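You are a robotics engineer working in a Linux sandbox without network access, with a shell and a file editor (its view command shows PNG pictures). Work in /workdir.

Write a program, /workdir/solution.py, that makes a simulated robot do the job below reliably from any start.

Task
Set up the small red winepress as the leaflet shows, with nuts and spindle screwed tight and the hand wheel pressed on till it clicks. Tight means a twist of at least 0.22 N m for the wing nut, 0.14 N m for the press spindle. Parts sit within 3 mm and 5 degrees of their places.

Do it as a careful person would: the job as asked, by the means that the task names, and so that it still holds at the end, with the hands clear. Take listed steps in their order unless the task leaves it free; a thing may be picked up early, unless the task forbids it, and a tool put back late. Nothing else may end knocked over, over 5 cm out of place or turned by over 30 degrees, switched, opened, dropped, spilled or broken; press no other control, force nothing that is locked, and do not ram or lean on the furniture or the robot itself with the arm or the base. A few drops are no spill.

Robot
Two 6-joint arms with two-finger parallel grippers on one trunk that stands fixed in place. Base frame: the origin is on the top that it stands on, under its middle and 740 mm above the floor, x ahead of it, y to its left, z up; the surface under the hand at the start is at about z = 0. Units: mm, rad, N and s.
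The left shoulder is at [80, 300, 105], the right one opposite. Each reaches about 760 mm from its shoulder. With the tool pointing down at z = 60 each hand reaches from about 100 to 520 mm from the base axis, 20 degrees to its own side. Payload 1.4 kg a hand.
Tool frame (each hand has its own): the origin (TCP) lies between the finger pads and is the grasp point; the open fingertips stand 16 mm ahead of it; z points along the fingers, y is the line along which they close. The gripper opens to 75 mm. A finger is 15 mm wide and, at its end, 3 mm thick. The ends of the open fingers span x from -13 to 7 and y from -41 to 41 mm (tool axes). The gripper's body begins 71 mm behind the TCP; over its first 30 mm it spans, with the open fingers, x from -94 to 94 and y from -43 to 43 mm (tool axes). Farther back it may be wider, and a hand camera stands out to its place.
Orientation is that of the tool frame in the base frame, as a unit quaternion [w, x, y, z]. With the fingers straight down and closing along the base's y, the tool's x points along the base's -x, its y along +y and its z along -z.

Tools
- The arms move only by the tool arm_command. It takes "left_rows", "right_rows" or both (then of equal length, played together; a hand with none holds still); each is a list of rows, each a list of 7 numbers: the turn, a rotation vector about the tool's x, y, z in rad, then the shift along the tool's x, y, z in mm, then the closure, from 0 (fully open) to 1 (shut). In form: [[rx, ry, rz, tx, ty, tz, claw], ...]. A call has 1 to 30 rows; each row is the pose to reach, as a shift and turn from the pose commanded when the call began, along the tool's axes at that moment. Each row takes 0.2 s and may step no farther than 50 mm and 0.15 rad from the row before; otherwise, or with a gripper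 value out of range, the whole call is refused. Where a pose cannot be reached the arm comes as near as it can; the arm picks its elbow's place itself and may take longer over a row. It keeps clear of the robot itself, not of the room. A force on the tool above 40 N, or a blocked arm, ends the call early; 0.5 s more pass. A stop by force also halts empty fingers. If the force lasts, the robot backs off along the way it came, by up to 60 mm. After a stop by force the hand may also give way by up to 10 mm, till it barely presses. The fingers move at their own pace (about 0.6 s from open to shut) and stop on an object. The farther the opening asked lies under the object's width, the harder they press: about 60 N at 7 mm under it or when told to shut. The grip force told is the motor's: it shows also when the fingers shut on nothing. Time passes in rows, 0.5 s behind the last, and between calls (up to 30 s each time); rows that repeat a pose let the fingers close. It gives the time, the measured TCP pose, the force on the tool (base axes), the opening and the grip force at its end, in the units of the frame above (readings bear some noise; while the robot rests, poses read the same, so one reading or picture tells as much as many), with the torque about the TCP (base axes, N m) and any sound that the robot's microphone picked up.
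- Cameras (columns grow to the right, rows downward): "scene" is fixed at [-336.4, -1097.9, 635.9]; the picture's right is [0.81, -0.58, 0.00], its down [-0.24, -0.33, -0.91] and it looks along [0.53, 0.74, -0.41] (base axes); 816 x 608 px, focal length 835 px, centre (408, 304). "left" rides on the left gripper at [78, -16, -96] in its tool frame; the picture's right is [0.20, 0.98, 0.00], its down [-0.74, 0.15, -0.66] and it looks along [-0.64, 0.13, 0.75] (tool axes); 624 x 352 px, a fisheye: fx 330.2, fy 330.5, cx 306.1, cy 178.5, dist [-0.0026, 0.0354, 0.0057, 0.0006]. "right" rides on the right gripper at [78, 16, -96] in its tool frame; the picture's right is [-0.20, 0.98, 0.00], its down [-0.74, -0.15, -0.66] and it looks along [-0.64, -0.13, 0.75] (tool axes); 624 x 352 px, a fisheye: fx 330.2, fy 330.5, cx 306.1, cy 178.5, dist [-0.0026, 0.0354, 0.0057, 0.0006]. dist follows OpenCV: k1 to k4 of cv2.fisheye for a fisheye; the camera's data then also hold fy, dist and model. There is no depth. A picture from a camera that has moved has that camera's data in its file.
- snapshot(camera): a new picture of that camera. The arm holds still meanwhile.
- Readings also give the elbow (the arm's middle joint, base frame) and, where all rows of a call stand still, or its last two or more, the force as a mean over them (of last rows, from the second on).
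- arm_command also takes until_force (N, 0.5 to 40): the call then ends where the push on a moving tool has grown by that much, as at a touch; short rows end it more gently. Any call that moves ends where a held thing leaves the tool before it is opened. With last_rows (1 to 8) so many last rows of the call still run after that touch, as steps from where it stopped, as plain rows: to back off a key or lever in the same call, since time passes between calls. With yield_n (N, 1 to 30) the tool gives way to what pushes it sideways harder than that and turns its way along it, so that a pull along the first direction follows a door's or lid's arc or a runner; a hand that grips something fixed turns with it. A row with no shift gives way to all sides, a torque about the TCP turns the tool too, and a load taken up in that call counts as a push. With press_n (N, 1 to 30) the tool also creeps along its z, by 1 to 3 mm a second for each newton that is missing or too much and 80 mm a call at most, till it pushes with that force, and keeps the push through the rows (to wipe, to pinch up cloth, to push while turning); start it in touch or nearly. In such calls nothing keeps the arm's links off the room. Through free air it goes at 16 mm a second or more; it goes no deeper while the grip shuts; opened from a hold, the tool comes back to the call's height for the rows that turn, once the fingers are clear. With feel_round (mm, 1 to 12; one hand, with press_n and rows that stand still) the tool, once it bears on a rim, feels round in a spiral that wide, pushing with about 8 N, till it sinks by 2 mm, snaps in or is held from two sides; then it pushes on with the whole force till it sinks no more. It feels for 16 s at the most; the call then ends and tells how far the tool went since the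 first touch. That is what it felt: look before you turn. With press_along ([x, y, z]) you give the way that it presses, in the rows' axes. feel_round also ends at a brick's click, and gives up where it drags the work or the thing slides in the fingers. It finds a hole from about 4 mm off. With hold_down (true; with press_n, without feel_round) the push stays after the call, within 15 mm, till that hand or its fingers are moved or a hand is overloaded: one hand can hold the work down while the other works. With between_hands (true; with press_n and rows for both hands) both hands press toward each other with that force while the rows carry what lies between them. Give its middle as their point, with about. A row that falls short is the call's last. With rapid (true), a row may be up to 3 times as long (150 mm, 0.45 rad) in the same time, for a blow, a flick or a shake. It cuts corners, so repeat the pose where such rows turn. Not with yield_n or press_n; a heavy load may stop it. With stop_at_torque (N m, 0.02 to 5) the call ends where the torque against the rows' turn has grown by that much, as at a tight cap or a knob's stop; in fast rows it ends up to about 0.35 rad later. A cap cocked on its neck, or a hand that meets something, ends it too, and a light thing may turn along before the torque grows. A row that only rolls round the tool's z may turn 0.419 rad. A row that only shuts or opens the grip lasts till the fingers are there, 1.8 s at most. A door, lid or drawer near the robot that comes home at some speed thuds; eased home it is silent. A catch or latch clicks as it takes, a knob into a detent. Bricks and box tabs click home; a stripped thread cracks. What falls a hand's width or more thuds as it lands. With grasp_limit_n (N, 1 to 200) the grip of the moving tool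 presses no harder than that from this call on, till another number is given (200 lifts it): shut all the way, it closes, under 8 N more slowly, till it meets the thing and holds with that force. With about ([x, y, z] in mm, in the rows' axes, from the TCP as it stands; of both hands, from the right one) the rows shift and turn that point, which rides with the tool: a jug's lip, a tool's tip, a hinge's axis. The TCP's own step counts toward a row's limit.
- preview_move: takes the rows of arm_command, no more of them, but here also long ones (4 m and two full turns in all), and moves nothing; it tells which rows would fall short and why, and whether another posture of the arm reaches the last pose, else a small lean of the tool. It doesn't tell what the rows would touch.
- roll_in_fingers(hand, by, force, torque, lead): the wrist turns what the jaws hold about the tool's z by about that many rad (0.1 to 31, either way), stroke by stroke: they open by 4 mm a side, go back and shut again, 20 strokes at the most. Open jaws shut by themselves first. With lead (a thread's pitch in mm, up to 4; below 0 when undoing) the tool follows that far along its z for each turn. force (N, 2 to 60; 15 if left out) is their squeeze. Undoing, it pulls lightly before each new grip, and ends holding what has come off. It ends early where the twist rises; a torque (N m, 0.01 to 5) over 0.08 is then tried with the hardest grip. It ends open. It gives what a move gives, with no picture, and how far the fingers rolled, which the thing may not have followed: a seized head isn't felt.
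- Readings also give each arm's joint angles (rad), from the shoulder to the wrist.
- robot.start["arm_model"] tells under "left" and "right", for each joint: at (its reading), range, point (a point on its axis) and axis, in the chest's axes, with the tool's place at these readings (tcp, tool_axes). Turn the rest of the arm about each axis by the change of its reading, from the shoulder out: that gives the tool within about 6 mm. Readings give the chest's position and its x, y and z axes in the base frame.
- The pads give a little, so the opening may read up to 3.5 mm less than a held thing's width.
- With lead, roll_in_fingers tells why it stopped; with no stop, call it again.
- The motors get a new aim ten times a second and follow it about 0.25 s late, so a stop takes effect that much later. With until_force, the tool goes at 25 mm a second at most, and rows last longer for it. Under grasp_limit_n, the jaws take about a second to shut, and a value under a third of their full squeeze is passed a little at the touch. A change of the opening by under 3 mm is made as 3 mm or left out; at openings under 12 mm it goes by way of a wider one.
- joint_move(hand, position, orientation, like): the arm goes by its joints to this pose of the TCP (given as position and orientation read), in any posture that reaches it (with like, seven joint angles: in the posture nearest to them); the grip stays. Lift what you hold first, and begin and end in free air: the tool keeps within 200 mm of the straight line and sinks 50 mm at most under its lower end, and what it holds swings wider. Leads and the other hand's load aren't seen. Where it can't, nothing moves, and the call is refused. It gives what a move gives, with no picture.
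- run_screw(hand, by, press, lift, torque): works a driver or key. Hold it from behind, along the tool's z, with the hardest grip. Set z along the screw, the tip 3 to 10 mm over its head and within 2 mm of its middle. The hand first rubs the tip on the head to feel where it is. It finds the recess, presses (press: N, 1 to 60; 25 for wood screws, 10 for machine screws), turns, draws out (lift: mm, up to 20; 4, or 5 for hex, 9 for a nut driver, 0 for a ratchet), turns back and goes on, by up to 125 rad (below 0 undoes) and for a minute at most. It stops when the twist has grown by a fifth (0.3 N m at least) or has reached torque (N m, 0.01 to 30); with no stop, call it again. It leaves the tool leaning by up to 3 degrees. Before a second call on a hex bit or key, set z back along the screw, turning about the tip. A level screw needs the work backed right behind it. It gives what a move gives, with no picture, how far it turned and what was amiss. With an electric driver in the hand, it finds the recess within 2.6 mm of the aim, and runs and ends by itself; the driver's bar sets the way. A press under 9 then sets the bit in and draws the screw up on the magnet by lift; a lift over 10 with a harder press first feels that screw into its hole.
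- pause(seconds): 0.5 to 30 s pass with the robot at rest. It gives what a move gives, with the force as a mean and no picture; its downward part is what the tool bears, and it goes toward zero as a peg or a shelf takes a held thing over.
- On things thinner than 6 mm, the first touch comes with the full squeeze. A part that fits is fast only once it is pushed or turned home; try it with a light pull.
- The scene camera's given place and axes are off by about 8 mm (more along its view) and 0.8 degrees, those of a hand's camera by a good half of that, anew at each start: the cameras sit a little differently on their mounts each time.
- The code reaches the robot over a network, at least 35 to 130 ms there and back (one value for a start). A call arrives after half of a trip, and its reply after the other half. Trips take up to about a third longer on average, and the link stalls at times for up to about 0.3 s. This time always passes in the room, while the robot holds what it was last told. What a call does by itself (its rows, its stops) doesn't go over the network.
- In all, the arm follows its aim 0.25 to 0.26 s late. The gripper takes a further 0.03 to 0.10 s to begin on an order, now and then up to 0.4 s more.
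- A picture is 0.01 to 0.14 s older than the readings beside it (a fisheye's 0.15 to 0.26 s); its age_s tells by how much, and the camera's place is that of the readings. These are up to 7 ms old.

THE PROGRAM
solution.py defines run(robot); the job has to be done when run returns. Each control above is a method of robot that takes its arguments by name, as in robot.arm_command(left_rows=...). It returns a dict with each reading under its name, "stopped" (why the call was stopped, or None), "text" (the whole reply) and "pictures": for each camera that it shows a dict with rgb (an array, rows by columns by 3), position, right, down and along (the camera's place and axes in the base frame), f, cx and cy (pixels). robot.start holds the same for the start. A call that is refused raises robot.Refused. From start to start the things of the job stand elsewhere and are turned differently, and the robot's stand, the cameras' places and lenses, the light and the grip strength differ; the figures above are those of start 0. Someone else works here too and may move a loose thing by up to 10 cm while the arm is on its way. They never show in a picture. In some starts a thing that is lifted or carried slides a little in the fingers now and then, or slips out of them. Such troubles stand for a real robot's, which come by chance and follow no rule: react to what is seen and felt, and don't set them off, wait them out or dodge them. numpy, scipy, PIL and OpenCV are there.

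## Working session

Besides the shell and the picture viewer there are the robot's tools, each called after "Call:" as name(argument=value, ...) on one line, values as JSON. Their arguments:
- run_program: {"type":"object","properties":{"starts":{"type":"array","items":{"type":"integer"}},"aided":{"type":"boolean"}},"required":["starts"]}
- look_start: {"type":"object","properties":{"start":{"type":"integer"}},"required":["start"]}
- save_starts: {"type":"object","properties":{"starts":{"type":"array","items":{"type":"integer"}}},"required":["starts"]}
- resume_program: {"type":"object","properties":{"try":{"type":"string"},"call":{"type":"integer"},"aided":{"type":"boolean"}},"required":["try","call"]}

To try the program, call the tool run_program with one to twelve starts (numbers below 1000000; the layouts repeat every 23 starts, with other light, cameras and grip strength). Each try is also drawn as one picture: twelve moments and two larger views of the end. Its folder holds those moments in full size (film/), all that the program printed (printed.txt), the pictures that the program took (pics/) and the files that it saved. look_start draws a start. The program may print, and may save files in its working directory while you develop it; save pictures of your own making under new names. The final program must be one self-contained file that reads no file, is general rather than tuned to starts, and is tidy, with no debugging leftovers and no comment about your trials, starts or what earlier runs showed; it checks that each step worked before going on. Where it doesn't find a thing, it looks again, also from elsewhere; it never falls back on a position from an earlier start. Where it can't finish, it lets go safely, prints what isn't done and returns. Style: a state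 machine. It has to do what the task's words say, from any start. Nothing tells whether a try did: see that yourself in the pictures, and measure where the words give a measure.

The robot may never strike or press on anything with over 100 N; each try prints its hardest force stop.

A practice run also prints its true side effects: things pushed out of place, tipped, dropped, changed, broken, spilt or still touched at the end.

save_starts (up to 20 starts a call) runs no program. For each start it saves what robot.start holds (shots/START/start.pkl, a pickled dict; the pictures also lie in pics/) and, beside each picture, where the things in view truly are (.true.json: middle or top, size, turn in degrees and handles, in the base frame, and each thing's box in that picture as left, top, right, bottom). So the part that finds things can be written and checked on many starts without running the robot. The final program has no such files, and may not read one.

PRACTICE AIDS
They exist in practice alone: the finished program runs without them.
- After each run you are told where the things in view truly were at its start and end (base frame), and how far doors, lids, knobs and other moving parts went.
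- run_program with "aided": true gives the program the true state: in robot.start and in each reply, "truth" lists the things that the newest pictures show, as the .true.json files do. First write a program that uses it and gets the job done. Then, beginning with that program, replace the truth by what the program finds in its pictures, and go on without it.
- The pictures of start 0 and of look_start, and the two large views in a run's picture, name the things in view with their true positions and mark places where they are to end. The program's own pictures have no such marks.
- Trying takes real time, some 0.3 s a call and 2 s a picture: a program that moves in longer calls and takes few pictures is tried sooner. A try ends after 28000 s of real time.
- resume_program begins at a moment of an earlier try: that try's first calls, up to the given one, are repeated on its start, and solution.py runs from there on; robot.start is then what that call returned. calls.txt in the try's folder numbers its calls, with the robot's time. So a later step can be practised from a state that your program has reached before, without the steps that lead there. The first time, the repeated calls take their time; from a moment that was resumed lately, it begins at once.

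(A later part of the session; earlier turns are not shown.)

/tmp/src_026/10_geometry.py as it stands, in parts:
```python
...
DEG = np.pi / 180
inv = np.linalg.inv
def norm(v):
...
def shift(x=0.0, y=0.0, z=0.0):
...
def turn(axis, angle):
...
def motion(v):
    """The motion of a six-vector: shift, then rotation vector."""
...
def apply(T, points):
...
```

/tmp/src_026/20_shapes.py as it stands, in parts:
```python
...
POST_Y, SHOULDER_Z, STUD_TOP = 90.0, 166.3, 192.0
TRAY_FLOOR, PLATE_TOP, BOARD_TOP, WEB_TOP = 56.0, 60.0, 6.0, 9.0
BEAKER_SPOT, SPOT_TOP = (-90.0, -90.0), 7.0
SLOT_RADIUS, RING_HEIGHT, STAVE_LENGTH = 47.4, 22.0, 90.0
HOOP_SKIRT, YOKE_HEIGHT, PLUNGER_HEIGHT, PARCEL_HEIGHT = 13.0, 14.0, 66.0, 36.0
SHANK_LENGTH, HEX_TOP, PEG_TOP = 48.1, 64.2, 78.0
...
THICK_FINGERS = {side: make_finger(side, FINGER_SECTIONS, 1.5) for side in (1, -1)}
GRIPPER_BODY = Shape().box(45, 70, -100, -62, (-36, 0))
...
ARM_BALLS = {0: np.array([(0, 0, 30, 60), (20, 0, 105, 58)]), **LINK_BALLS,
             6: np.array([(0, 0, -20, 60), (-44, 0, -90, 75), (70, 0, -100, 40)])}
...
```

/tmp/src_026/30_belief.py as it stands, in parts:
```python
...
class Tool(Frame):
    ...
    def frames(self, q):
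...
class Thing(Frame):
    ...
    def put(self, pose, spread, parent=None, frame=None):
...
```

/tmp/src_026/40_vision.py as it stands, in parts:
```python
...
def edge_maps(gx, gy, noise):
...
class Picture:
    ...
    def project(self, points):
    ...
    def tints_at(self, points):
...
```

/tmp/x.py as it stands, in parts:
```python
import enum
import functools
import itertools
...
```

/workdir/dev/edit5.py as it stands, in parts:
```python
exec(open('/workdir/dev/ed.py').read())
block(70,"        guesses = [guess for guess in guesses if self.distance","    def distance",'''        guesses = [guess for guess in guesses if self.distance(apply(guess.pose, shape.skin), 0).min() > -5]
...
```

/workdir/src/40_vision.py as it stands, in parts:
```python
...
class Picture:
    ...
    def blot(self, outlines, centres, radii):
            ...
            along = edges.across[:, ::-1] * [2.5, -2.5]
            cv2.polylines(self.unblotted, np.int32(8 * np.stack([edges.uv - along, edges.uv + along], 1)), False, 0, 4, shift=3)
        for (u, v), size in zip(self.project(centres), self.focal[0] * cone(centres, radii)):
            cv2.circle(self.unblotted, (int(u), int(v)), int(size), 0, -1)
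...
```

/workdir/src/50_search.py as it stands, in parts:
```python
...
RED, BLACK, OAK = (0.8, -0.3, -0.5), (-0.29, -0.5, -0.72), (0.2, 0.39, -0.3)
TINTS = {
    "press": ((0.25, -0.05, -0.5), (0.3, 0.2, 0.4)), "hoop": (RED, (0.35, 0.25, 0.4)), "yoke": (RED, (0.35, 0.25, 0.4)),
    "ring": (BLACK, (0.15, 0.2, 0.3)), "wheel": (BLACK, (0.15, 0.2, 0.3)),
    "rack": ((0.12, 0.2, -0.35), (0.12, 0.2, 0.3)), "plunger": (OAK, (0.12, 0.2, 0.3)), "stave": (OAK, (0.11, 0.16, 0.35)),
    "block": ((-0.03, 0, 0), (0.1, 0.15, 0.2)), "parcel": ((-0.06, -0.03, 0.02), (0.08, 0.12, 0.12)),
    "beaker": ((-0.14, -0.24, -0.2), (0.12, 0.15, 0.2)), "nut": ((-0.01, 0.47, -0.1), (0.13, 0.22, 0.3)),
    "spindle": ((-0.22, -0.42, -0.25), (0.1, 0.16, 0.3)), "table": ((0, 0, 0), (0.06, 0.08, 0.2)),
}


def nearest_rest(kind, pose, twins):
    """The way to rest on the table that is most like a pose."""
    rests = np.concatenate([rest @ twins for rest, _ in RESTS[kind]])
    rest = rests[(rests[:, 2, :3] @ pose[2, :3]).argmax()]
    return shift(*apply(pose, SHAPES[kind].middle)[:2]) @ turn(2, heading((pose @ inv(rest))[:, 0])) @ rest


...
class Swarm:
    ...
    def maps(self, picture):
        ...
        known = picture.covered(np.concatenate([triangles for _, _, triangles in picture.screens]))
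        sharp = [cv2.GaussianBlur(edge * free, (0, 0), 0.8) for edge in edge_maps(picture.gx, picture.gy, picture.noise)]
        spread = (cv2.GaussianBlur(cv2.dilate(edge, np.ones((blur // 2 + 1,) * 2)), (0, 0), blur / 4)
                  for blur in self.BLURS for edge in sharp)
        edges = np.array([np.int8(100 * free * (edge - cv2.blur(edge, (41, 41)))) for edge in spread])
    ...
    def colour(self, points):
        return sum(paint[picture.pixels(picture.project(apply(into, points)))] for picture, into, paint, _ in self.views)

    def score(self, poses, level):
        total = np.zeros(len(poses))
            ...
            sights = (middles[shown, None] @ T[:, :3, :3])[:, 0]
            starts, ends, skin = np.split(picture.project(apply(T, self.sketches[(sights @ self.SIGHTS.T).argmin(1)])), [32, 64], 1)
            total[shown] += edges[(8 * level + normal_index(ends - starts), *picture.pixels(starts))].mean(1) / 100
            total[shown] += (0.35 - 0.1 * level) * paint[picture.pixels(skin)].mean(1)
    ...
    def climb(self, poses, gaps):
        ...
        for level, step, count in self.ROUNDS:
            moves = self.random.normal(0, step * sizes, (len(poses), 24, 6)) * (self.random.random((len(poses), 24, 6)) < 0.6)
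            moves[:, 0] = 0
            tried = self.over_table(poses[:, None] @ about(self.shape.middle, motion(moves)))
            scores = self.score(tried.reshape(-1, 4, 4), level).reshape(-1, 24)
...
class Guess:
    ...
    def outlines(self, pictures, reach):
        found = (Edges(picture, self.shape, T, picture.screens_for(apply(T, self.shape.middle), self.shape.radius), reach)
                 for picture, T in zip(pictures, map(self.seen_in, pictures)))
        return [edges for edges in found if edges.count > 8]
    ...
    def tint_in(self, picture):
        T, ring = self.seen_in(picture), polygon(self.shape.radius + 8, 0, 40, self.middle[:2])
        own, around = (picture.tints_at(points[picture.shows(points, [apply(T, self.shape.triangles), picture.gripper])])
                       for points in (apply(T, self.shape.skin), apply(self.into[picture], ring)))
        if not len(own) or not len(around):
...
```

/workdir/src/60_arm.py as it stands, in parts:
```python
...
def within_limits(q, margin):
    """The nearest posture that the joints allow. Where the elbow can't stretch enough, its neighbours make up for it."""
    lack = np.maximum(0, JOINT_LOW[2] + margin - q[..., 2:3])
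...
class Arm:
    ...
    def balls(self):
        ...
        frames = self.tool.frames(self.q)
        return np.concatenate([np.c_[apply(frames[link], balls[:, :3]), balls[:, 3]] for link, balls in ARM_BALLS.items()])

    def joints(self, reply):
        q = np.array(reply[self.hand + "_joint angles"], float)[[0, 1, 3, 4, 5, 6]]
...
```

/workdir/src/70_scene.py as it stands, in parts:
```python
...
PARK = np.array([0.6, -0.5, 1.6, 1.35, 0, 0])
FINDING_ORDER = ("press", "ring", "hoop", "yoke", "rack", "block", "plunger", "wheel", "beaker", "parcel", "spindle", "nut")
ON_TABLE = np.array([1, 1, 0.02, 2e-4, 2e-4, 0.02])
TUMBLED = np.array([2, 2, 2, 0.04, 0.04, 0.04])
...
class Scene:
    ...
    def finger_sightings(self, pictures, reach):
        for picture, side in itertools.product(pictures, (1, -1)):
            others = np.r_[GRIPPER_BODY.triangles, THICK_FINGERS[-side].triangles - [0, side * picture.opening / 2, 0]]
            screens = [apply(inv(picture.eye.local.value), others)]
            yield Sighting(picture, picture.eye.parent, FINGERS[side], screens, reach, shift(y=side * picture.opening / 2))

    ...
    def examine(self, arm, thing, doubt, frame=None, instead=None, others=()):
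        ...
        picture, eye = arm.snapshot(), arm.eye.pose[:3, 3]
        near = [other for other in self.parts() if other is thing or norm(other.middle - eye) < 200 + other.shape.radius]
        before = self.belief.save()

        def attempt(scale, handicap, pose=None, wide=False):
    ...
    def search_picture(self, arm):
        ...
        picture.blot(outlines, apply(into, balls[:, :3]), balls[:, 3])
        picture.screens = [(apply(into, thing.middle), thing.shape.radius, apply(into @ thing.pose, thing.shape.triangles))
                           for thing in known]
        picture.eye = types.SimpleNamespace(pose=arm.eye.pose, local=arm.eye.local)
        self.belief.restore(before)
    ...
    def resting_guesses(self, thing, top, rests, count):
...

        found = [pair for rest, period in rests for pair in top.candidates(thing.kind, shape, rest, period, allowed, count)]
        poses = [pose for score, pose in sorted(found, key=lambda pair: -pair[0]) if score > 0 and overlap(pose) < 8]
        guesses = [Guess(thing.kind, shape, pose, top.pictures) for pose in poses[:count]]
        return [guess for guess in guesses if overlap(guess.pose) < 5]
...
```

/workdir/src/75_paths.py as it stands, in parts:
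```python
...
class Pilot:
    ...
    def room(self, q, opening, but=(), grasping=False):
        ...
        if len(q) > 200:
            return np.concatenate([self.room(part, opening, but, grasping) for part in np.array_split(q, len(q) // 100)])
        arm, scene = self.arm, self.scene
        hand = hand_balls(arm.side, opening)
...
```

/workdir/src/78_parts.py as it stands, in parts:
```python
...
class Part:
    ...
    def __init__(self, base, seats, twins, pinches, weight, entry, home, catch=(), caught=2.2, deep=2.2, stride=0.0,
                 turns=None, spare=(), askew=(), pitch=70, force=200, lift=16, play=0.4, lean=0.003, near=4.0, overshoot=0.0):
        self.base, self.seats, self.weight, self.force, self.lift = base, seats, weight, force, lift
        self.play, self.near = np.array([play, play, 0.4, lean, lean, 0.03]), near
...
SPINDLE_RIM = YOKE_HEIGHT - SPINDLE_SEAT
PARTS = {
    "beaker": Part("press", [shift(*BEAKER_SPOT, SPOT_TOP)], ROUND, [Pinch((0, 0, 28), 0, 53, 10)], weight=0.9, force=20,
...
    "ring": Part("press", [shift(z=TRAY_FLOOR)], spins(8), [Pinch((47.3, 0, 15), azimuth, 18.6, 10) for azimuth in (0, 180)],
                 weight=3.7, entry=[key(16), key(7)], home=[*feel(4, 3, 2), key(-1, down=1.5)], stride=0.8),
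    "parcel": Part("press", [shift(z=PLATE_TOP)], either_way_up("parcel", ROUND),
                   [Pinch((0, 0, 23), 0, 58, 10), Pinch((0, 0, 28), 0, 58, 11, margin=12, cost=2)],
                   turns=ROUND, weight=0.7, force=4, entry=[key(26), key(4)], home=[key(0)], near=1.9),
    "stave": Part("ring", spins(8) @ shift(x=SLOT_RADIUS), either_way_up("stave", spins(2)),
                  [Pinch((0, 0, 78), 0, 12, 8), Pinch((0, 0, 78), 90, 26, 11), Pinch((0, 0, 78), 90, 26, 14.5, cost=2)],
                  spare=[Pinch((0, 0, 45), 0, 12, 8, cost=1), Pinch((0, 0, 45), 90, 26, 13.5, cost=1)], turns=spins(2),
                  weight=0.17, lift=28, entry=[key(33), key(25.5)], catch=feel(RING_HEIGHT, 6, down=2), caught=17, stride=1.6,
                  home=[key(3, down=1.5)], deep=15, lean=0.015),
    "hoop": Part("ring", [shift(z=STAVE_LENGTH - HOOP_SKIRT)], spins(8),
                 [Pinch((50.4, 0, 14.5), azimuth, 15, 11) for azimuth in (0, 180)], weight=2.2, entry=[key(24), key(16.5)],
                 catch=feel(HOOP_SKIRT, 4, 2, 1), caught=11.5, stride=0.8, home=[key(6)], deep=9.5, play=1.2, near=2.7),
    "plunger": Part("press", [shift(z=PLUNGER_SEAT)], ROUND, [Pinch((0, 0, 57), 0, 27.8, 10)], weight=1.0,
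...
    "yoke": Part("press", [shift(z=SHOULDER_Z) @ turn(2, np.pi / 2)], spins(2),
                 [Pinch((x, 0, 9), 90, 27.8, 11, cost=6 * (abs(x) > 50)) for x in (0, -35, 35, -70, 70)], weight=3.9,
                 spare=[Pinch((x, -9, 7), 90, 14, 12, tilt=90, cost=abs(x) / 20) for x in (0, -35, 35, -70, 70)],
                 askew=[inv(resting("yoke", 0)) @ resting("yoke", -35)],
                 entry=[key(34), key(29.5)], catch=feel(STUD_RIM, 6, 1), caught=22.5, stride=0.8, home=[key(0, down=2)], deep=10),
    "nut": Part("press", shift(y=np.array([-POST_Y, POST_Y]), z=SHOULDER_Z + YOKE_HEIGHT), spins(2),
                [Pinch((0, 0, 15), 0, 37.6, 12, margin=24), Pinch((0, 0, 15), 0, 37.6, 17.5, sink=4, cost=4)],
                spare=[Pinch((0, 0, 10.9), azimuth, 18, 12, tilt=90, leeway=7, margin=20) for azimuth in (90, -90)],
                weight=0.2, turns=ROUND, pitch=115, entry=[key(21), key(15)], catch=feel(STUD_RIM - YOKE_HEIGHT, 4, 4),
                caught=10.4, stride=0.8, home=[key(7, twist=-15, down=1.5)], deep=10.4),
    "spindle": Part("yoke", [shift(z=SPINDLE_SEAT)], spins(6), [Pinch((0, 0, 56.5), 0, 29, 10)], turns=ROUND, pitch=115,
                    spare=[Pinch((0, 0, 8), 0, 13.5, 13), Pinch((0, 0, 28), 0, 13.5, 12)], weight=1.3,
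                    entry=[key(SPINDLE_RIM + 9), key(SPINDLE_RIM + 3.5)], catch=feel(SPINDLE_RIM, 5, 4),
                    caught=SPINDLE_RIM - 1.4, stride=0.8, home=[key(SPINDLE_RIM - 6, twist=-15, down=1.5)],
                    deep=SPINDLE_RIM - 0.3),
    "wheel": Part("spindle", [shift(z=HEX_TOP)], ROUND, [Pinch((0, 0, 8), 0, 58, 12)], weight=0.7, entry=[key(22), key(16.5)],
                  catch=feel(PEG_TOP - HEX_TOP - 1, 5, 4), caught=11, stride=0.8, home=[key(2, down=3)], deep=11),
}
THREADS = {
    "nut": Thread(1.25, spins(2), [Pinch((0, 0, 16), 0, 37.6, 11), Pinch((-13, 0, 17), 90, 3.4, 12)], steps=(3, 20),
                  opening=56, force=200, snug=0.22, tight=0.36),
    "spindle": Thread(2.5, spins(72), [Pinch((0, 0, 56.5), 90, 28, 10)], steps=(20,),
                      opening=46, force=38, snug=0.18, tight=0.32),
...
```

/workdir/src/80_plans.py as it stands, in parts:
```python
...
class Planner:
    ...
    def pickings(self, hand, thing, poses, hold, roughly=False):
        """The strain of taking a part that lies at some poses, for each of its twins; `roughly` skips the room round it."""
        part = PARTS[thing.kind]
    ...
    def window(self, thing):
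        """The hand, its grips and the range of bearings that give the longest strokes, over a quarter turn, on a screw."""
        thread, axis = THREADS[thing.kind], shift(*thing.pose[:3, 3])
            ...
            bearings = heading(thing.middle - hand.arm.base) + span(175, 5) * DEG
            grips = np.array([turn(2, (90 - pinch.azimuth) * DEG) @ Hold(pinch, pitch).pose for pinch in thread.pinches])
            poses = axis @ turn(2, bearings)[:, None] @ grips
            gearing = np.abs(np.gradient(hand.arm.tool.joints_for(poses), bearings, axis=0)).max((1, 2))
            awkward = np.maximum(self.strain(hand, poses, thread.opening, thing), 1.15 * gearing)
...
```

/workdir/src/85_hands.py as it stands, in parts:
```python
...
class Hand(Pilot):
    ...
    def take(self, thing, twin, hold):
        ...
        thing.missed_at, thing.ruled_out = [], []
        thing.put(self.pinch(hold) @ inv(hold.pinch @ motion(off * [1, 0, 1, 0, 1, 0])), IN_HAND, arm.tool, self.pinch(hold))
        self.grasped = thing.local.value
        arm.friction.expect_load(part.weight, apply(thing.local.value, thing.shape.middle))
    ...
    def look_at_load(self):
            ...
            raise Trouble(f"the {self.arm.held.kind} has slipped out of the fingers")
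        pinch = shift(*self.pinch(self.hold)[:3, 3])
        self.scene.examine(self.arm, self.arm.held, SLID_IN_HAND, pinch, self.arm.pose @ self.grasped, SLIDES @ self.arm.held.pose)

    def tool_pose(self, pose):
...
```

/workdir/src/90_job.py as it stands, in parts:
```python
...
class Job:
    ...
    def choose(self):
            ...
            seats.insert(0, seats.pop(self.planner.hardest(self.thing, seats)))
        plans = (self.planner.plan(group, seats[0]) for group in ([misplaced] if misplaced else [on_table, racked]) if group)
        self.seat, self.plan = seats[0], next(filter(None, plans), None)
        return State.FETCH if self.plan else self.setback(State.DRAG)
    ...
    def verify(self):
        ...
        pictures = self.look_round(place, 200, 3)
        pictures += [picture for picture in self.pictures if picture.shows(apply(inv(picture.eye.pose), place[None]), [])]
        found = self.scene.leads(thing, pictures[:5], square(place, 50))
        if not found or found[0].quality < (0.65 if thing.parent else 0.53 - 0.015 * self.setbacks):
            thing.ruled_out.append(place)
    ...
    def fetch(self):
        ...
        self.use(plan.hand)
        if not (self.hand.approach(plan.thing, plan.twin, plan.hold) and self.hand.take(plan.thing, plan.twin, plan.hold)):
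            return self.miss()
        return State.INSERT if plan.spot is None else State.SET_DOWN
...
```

```bash
cd /workdir && cp -r src /tmp/src_before && python3 - <<'E'
exec(open('/workdir/dev/ed.py').read())
sub(10,'import enum\n','''"""Sets up the small winepress with two soft arms and their hand cameras.

The robot surveys the table, calibrates both arms from the pictures and finds the parts by their outlines. A state
machine (`Job`) then takes the leaflet's steps in order: it fetches a part, fits it, looks whether it sits as it should
and, where the leaflet asks for it, screws it tight or presses it till it clicks. A part that has slipped or been moved
is searched for and fetched again.
"""

import enum
''')
sub(40,'''            cv2.polylines(self.unblotted, np.int32(8 * np.stack([edges.uv - along, edges.uv + along], 1)), False, 0, 4, shift=3)
''','''            dashes = np.int32(8 * np.stack([edges.uv - along, edges.uv + along], 1))
            cv2.polylines(self.unblotted, dashes, False, 0, 4, shift=3)
''')
block(50,'TINTS = {','\n\n\ndef nearest_rest','''TINTS = {
    "table": ((0, 0, 0), (0.06, 0.08, 0.2)),
    "press": ((0.25, -0.05, -0.5), (0.3, 0.2, 0.4)),
    "hoop": (RED, (0.35, 0.25, 0.4)),
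    "yoke": (RED, (0.35, 0.25, 0.4)),
    "ring": (BLACK, (0.15, 0.2, 0.3)),
    "wheel": (BLACK, (0.15, 0.2, 0.3)),
    "plunger": (OAK, (0.12, 0.2, 0.3)),
    "stave": (OAK, (0.11, 0.16, 0.35)),
    "rack": ((0.12, 0.2, -0.35), (0.12, 0.2, 0.3)),
    "block": ((-0.03, 0, 0), (0.1, 0.15, 0.2)),
    "parcel": ((-0.06, -0.03, 0.02), (0.08, 0.12, 0.12)),
    "beaker": ((-0.14, -0.24, -0.2), (0.12, 0.15, 0.2)),
    "nut": ((-0.01, 0.47, -0.1), (0.13, 0.22, 0.3)),
    "spindle": ((-0.22, -0.42, -0.25), (0.1, 0.16, 0.3)),
}''')
sub(50,'''        sharp = [cv2.GaussianBlur(edge * free, (0, 0), 0.8) for edge in edge_maps(picture.gx, picture.gy, picture.noise)]
''','''        sharp = [cv2.GaussianBlur(edge * free, (0, 0), 0.8)
                 for edge in edge_maps(picture.gx, picture.gy, picture.noise)]
''')
sub(50,'''        return sum(paint[picture.pixels(picture.project(apply(into, points)))] for picture, into, paint, _ in self.views)
''','''        return sum(paint[picture.pixels(picture.project(apply(into, points)))]
                   for picture, into, paint, _ in self.views)
''')
sub(50,'''            starts, ends, skin = np.split(picture.project(apply(T, self.sketches[(sights @ self.SIGHTS.T).argmin(1)])), [32, 64], 1)
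''','''            sketches = self.sketches[(sights @ self.SIGHTS.T).argmin(1)]
            starts, ends, skin = np.split(picture.project(apply(T, sketches)), [32, 64], 1)
''')
sub(50,'''            moves = self.random.normal(0, step * sizes, (len(poses), 24, 6)) * (self.random.random((len(poses), 24, 6)) < 0.6)
''','''            moves = self.random.normal(0, step * sizes, (len(poses), 24, 6))
            moves *= self.random.random(moves.shape) < 0.6
''')
sub(50,'''        found = (Edges(picture, self.shape, T, picture.screens_for(apply(T, self.shape.middle), self.shape.radius), reach)
''','''        shape = self.shape
        found = (Edges(picture, shape, T, picture.screens_for(apply(T, shape.middle), shape.radius), reach)
''')
sub(50,'''        own, around = (picture.tints_at(points[picture.shows(points, [apply(T, self.shape.triangles), picture.gripper])])
''','''        screens = [apply(T, self.shape.triangles), picture.gripper]
        own, around = (picture.tints_at(points[picture.shows(points, screens)])
''')
sub(60,'''"""The nearest posture that the joints allow. Where the elbow can't stretch enough, its neighbours make up for it."""''','''"""The nearest posture that the joints allow. Its neighbours make up for what the elbow can't stretch."""''')
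sub(60,'''        return np.concatenate([np.c_[apply(frames[link], balls[:, :3]), balls[:, 3]] for link, balls in ARM_BALLS.items()])
''','''        return np.concatenate([np.c_[apply(frames[link], balls[:, :3]), balls[:, 3]]
                               for link, balls in ARM_BALLS.items()])
''')
sub(70,'''"plunger", "wheel", "beaker", "parcel", "spindle", "nut")''','''"plunger", "wheel", "beaker", "parcel",
                 "spindle", "nut")''')
sub(70,'''            others = np.r_[GRIPPER_BODY.triangles, THICK_FINGERS[-side].triangles - [0, side * picture.opening / 2, 0]]
''','''            aside = side * picture.opening / 2
            others = np.r_[GRIPPER_BODY.triangles, THICK_FINGERS[-side].triangles - [0, aside, 0]]
''')
sub(70,'shift(y=side * picture.opening / 2))','shift(y=aside))')
sub(70,'''        near = [other for other in self.parts() if other is thing or norm(other.middle - eye) < 200 + other.shape.radius]
''','''        near = [other for other in self.parts()
                if other is thing or norm(other.middle - eye) < 200 + other.shape.radius]
''')
sub(70,'''        picture.screens = [(apply(into, thing.middle), thing.shape.radius, apply(into @ thing.pose, thing.shape.triangles))
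                           for thing in known]
''','''        picture.screens = [(apply(into, thing.middle), thing.shape.radius,
                            apply(into @ thing.pose, thing.shape.triangles)) for thing in known]
''')
sub(70,'''        found = [pair for rest, period in rests for pair in top.candidates(thing.kind, shape, rest, period, allowed, count)]
''','''        found = [pair for rest, period in rests
                 for pair in top.candidates(thing.kind, shape, rest, period, allowed, count)]
''')
sub(75,'''            return np.concatenate([self.room(part, opening, but, grasping) for part in np.array_split(q, len(q) // 100)])
''','''            batches = np.array_split(q, len(q) // 100)
            return np.concatenate([self.room(batch, opening, but, grasping) for batch in batches])
''')
sub(78,'''play=0.4, lean=0.003, near=4.0, overshoot=0.0):''','''play=0.4, lean=0.003, near=4.0,
                 overshoot=0.0):''')
block(78,'PARTS = {','THREADS = {','''PARTS = {
    "beaker": Part(
        "press", [shift(*BEAKER_SPOT, SPOT_TOP)], twins=ROUND, weight=0.9, force=20,
        pinches=[Pinch((0, 0, 28), 0, 53, 10)],
        entry=[key(12, (-11, -11)), key(2, (-11, -11)), key(2)], home=[key(0)], near=1.6),
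    "ring": Part(
        "press", [shift(z=TRAY_FLOOR)], twins=spins(8), weight=3.7,
        pinches=[Pinch((47.3, 0, 15), azimuth, 18.6, 10) for azimuth in (0, 180)],
        entry=[key(16), key(7)], stride=0.8, home=[*feel(4, 3, 2), key(-1, down=1.5)]),
    "parcel": Part(
        "press", [shift(z=PLATE_TOP)], twins=either_way_up("parcel", ROUND), turns=ROUND, weight=0.7, force=4,
        pinches=[Pinch((0, 0, 23), 0, 58, 10), Pinch((0, 0, 28), 0, 58, 11, margin=12, cost=2)],
        entry=[key(26), key(4)], home=[key(0)], near=1.9),
    "stave": Part(
        "ring", spins(8) @ shift(x=SLOT_RADIUS), twins=either_way_up("stave", spins(2)), turns=spins(2), weight=0.17,
        pinches=[Pinch((0, 0, 78), 0, 12, 8), Pinch((0, 0, 78), 90, 26, 11), Pinch((0, 0, 78), 90, 26, 14.5, cost=2)],
        spare=[Pinch((0, 0, 45), 0, 12, 8, cost=1), Pinch((0, 0, 45), 90, 26, 13.5, cost=1)], lift=28,
        entry=[key(33), key(25.5)], catch=feel(RING_HEIGHT, 6, down=2), caught=17, stride=1.6,
        home=[key(3, down=1.5)], deep=15, lean=0.015),
    "hoop": Part(
        "ring", [shift(z=STAVE_LENGTH - HOOP_SKIRT)], twins=spins(8), weight=2.2,
        pinches=[Pinch((50.4, 0, 14.5), azimuth, 15, 11) for azimuth in (0, 180)],
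        entry=[key(24), key(16.5)], catch=feel(HOOP_SKIRT, 4, 2, 1), caught=11.5, stride=0.8,
        home=[key(6)], deep=9.5, play=1.2, near=2.7),
    "plunger": Part(
        "press", [shift(z=PLUNGER_SEAT)], twins=ROUND, weight=1.0,
        pinches=[Pinch((0, 0, 57), 0, 27.8, 10)],
        entry=[key(63), key(30), key(5)], home=[key(0.5)], deep=3, near=1.9, overshoot=1.1),
    "yoke": Part(
        "press", [shift(z=SHOULDER_Z) @ turn(2, np.pi / 2)], twins=spins(2), weight=3.9,
        pinches=[Pinch((x, 0, 9), 90, 27.8, 11, cost=6 * (abs(x) > 50)) for x in (0, -35, 35, -70, 70)],
        spare=[Pinch((x, -9, 7), 90, 14, 12, tilt=90, cost=abs(x) / 20) for x in (0, -35, 35, -70, 70)],
        askew=[inv(resting("yoke", 0)) @ resting("yoke", -35)],
        entry=[key(34), key(29.5)], catch=feel(STUD_RIM, 6, 1), caught=22.5, stride=0.8,
        home=[key(0, down=2)], deep=10),
    "nut": Part(
        "press", shift(y=np.array([-POST_Y, POST_Y]), z=SHOULDER_Z + YOKE_HEIGHT), twins=spins(2), turns=ROUND,
        weight=0.2, pitch=115,
        pinches=[Pinch((0, 0, 15), 0, 37.6, 12, margin=24), Pinch((0, 0, 15), 0, 37.6, 17.5, sink=4, cost=4)],
        spare=[Pinch((0, 0, 10.9), azimuth, 18, 12, tilt=90, leeway=7, margin=20) for azimuth in (90, -90)],
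        entry=[key(21), key(15)], catch=feel(STUD_RIM - YOKE_HEIGHT, 4, 4), caught=10.4, stride=0.8,
        home=[key(7, twist=-15, down=1.5)], deep=10.4),
    "spindle": Part(
        "yoke", [shift(z=SPINDLE_SEAT)], twins=spins(6), turns=ROUND, weight=1.3, pitch=115,
        pinches=[Pinch((0, 0, 56.5), 0, 29, 10)],
        spare=[Pinch((0, 0, 8), 0, 13.5, 13), Pinch((0, 0, 28), 0, 13.5, 12)],
        entry=[key(SPINDLE_RIM + 9), key(SPINDLE_RIM + 3.5)], catch=feel(SPINDLE_RIM, 5, 4), caught=SPINDLE_RIM - 1.4,
        stride=0.8, home=[key(SPINDLE_RIM - 6, twist=-15, down=1.5)], deep=SPINDLE_RIM - 0.3),
    "wheel": Part(
        "spindle", [shift(z=HEX_TOP)], twins=ROUND, weight=0.7,
        pinches=[Pinch((0, 0, 8), 0, 58, 12)],
        entry=[key(22), key(16.5)], catch=feel(PEG_TOP - HEX_TOP - 1, 5, 4), caught=11, stride=0.8,
        home=[key(2, down=3)], deep=11),
}
''')
sub(80,'''"""The strain of taking a part that lies at some poses, for each of its twins; `roughly` skips the room round it."""''','''"""The strain of taking a part at some poses, for each of its twins; `roughly` skips the room round it."""''')
sub(80,'''"""The hand, its grips and the range of bearings that give the longest strokes, over a quarter turn, on a screw."""''','''"""The hand, its grips and the range of bearings, over a quarter turn, that give the longest strokes."""''')
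sub(80,'''            grips = np.array([turn(2, (90 - pinch.azimuth) * DEG) @ Hold(pinch, pitch).pose for pinch in thread.pinches])
''','''            grips = np.array([turn(2, (90 - pinch.azimuth) * DEG) @ Hold(pinch, pitch).pose
                              for pinch in thread.pinches])
''')
sub(85,'''        thing.put(self.pinch(hold) @ inv(hold.pinch @ motion(off * [1, 0, 1, 0, 1, 0])), IN_HAND, arm.tool, self.pinch(hold))
''','''        pinched = self.pinch(hold)
        thing.put(pinched @ inv(hold.pinch @ motion(off * [1, 0, 1, 0, 1, 0])), IN_HAND, arm.tool, pinched)
''')
sub(85,'''        pinch = shift(*self.pinch(self.hold)[:3, 3])
        self.scene.examine(self.arm, self.arm.held, SLID_IN_HAND, pinch, self.arm.pose @ self.grasped, SLIDES @ self.arm.held.pose)
''','''        arm, pinch = self.arm, shift(*self.pinch(self.hold)[:3, 3])
        self.scene.examine(arm, arm.held, SLID_IN_HAND, pinch, arm.pose @ self.grasped, SLIDES @ arm.held.pose)
''')
sub(90,'''        plans = (self.planner.plan(group, seats[0]) for group in ([misplaced] if misplaced else [on_table, racked]) if group)
''','''        groups = [misplaced] if misplaced else [on_table, racked]
        plans = (self.planner.plan(group, seats[0]) for group in groups if group)
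''')
sub(90,'''        pictures += [picture for picture in self.pictures if picture.shows(apply(inv(picture.eye.pose), place[None]), [])]
''','''        pictures += [picture for picture in self.pictures
                     if picture.shows(apply(inv(picture.eye.pose), place[None]), [])]
''')
sub(90,'''        if not (self.hand.approach(plan.thing, plan.twin, plan.hold) and self.hand.take(plan.thing, plan.twin, plan.hold)):
''','''        pick = plan.thing, plan.twin, plan.hold
        if not (self.hand.approach(*pick) and self.hand.take(*pick)):
''')
E
./build.sh; awk 'length>120{print FILENAME":"FNR": "$0}' src/*.py; cat > /tmp/cmp.py <<'E'
import glob,sys,numpy as np
def load(d):
    g={}
    for f in sorted(glob.glob(d+'/*.py')): exec(compile(open(f).read(),f,'exec'),g)
    return g
a,b=load('/tmp/src_before'),load('/workdir/src')
assert a['TINTS']==b['TINTS']
for k in a['PARTS']:
    for n,v in vars(a['PARTS'][k]).items():
        w=getattr(b['PARTS'][k],n)
        if n=='holds': ok=len(v)==len(w) and all(np.array_equal(getattr(x,m),getattr(y,m)) for x,y in zip(v,w) for m in vars(x))
        else: ok=np.array_equal(v,w)
        if not ok: print('differs',k,n)
print(list(a['PARTS'])==list(b['PARTS']))
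E
python3 /tmp/cmp.py; export OMP_NUM_THREADS=1 OPENBLAS_NUM_THREADS=1; (timeout 500 python3 dev/fake.py 021_start15 0 0 2>&1 | tail -4 | cut -c1-200) & (timeout 500 python3 dev/fake.py 021_start4 3 0.015 2>&1 | tail -6 | cut -c1-200); wait
```

```text
3048 solution.py
True
| |be |ri |pa |st |st |st |st |st |st |st |st |ho |pl set_ |yo |yo grip run_ grip run_ grip run_ tigh grip tigh |nu grip run_ grip run_ grip run_ tigh grip tigh |nu set_ sear veri veri swee veri |sp g
021_start15 left [] calls 443 rows 4001 63s
TIGHTEN: the right arm stopped short: chaos
RUN_DOWN: the right arm stopped short: chaos
GRIP_THREAD: the right arm stopped short: chaos
GRIP_THREAD: the right arm stopped short: chaos
| |be reco |ri |ri |pa |st |st set_ |st |st reco |st reco |st |st reco |st |st reco |st set_ |st |st sear veri swee reco |ho sear veri |ho |ho |pl |yo grip run_ grip run_ grip run_ tigh grip tigh |nu 
021_start4 left [] calls 549 rows 4947 87s
```

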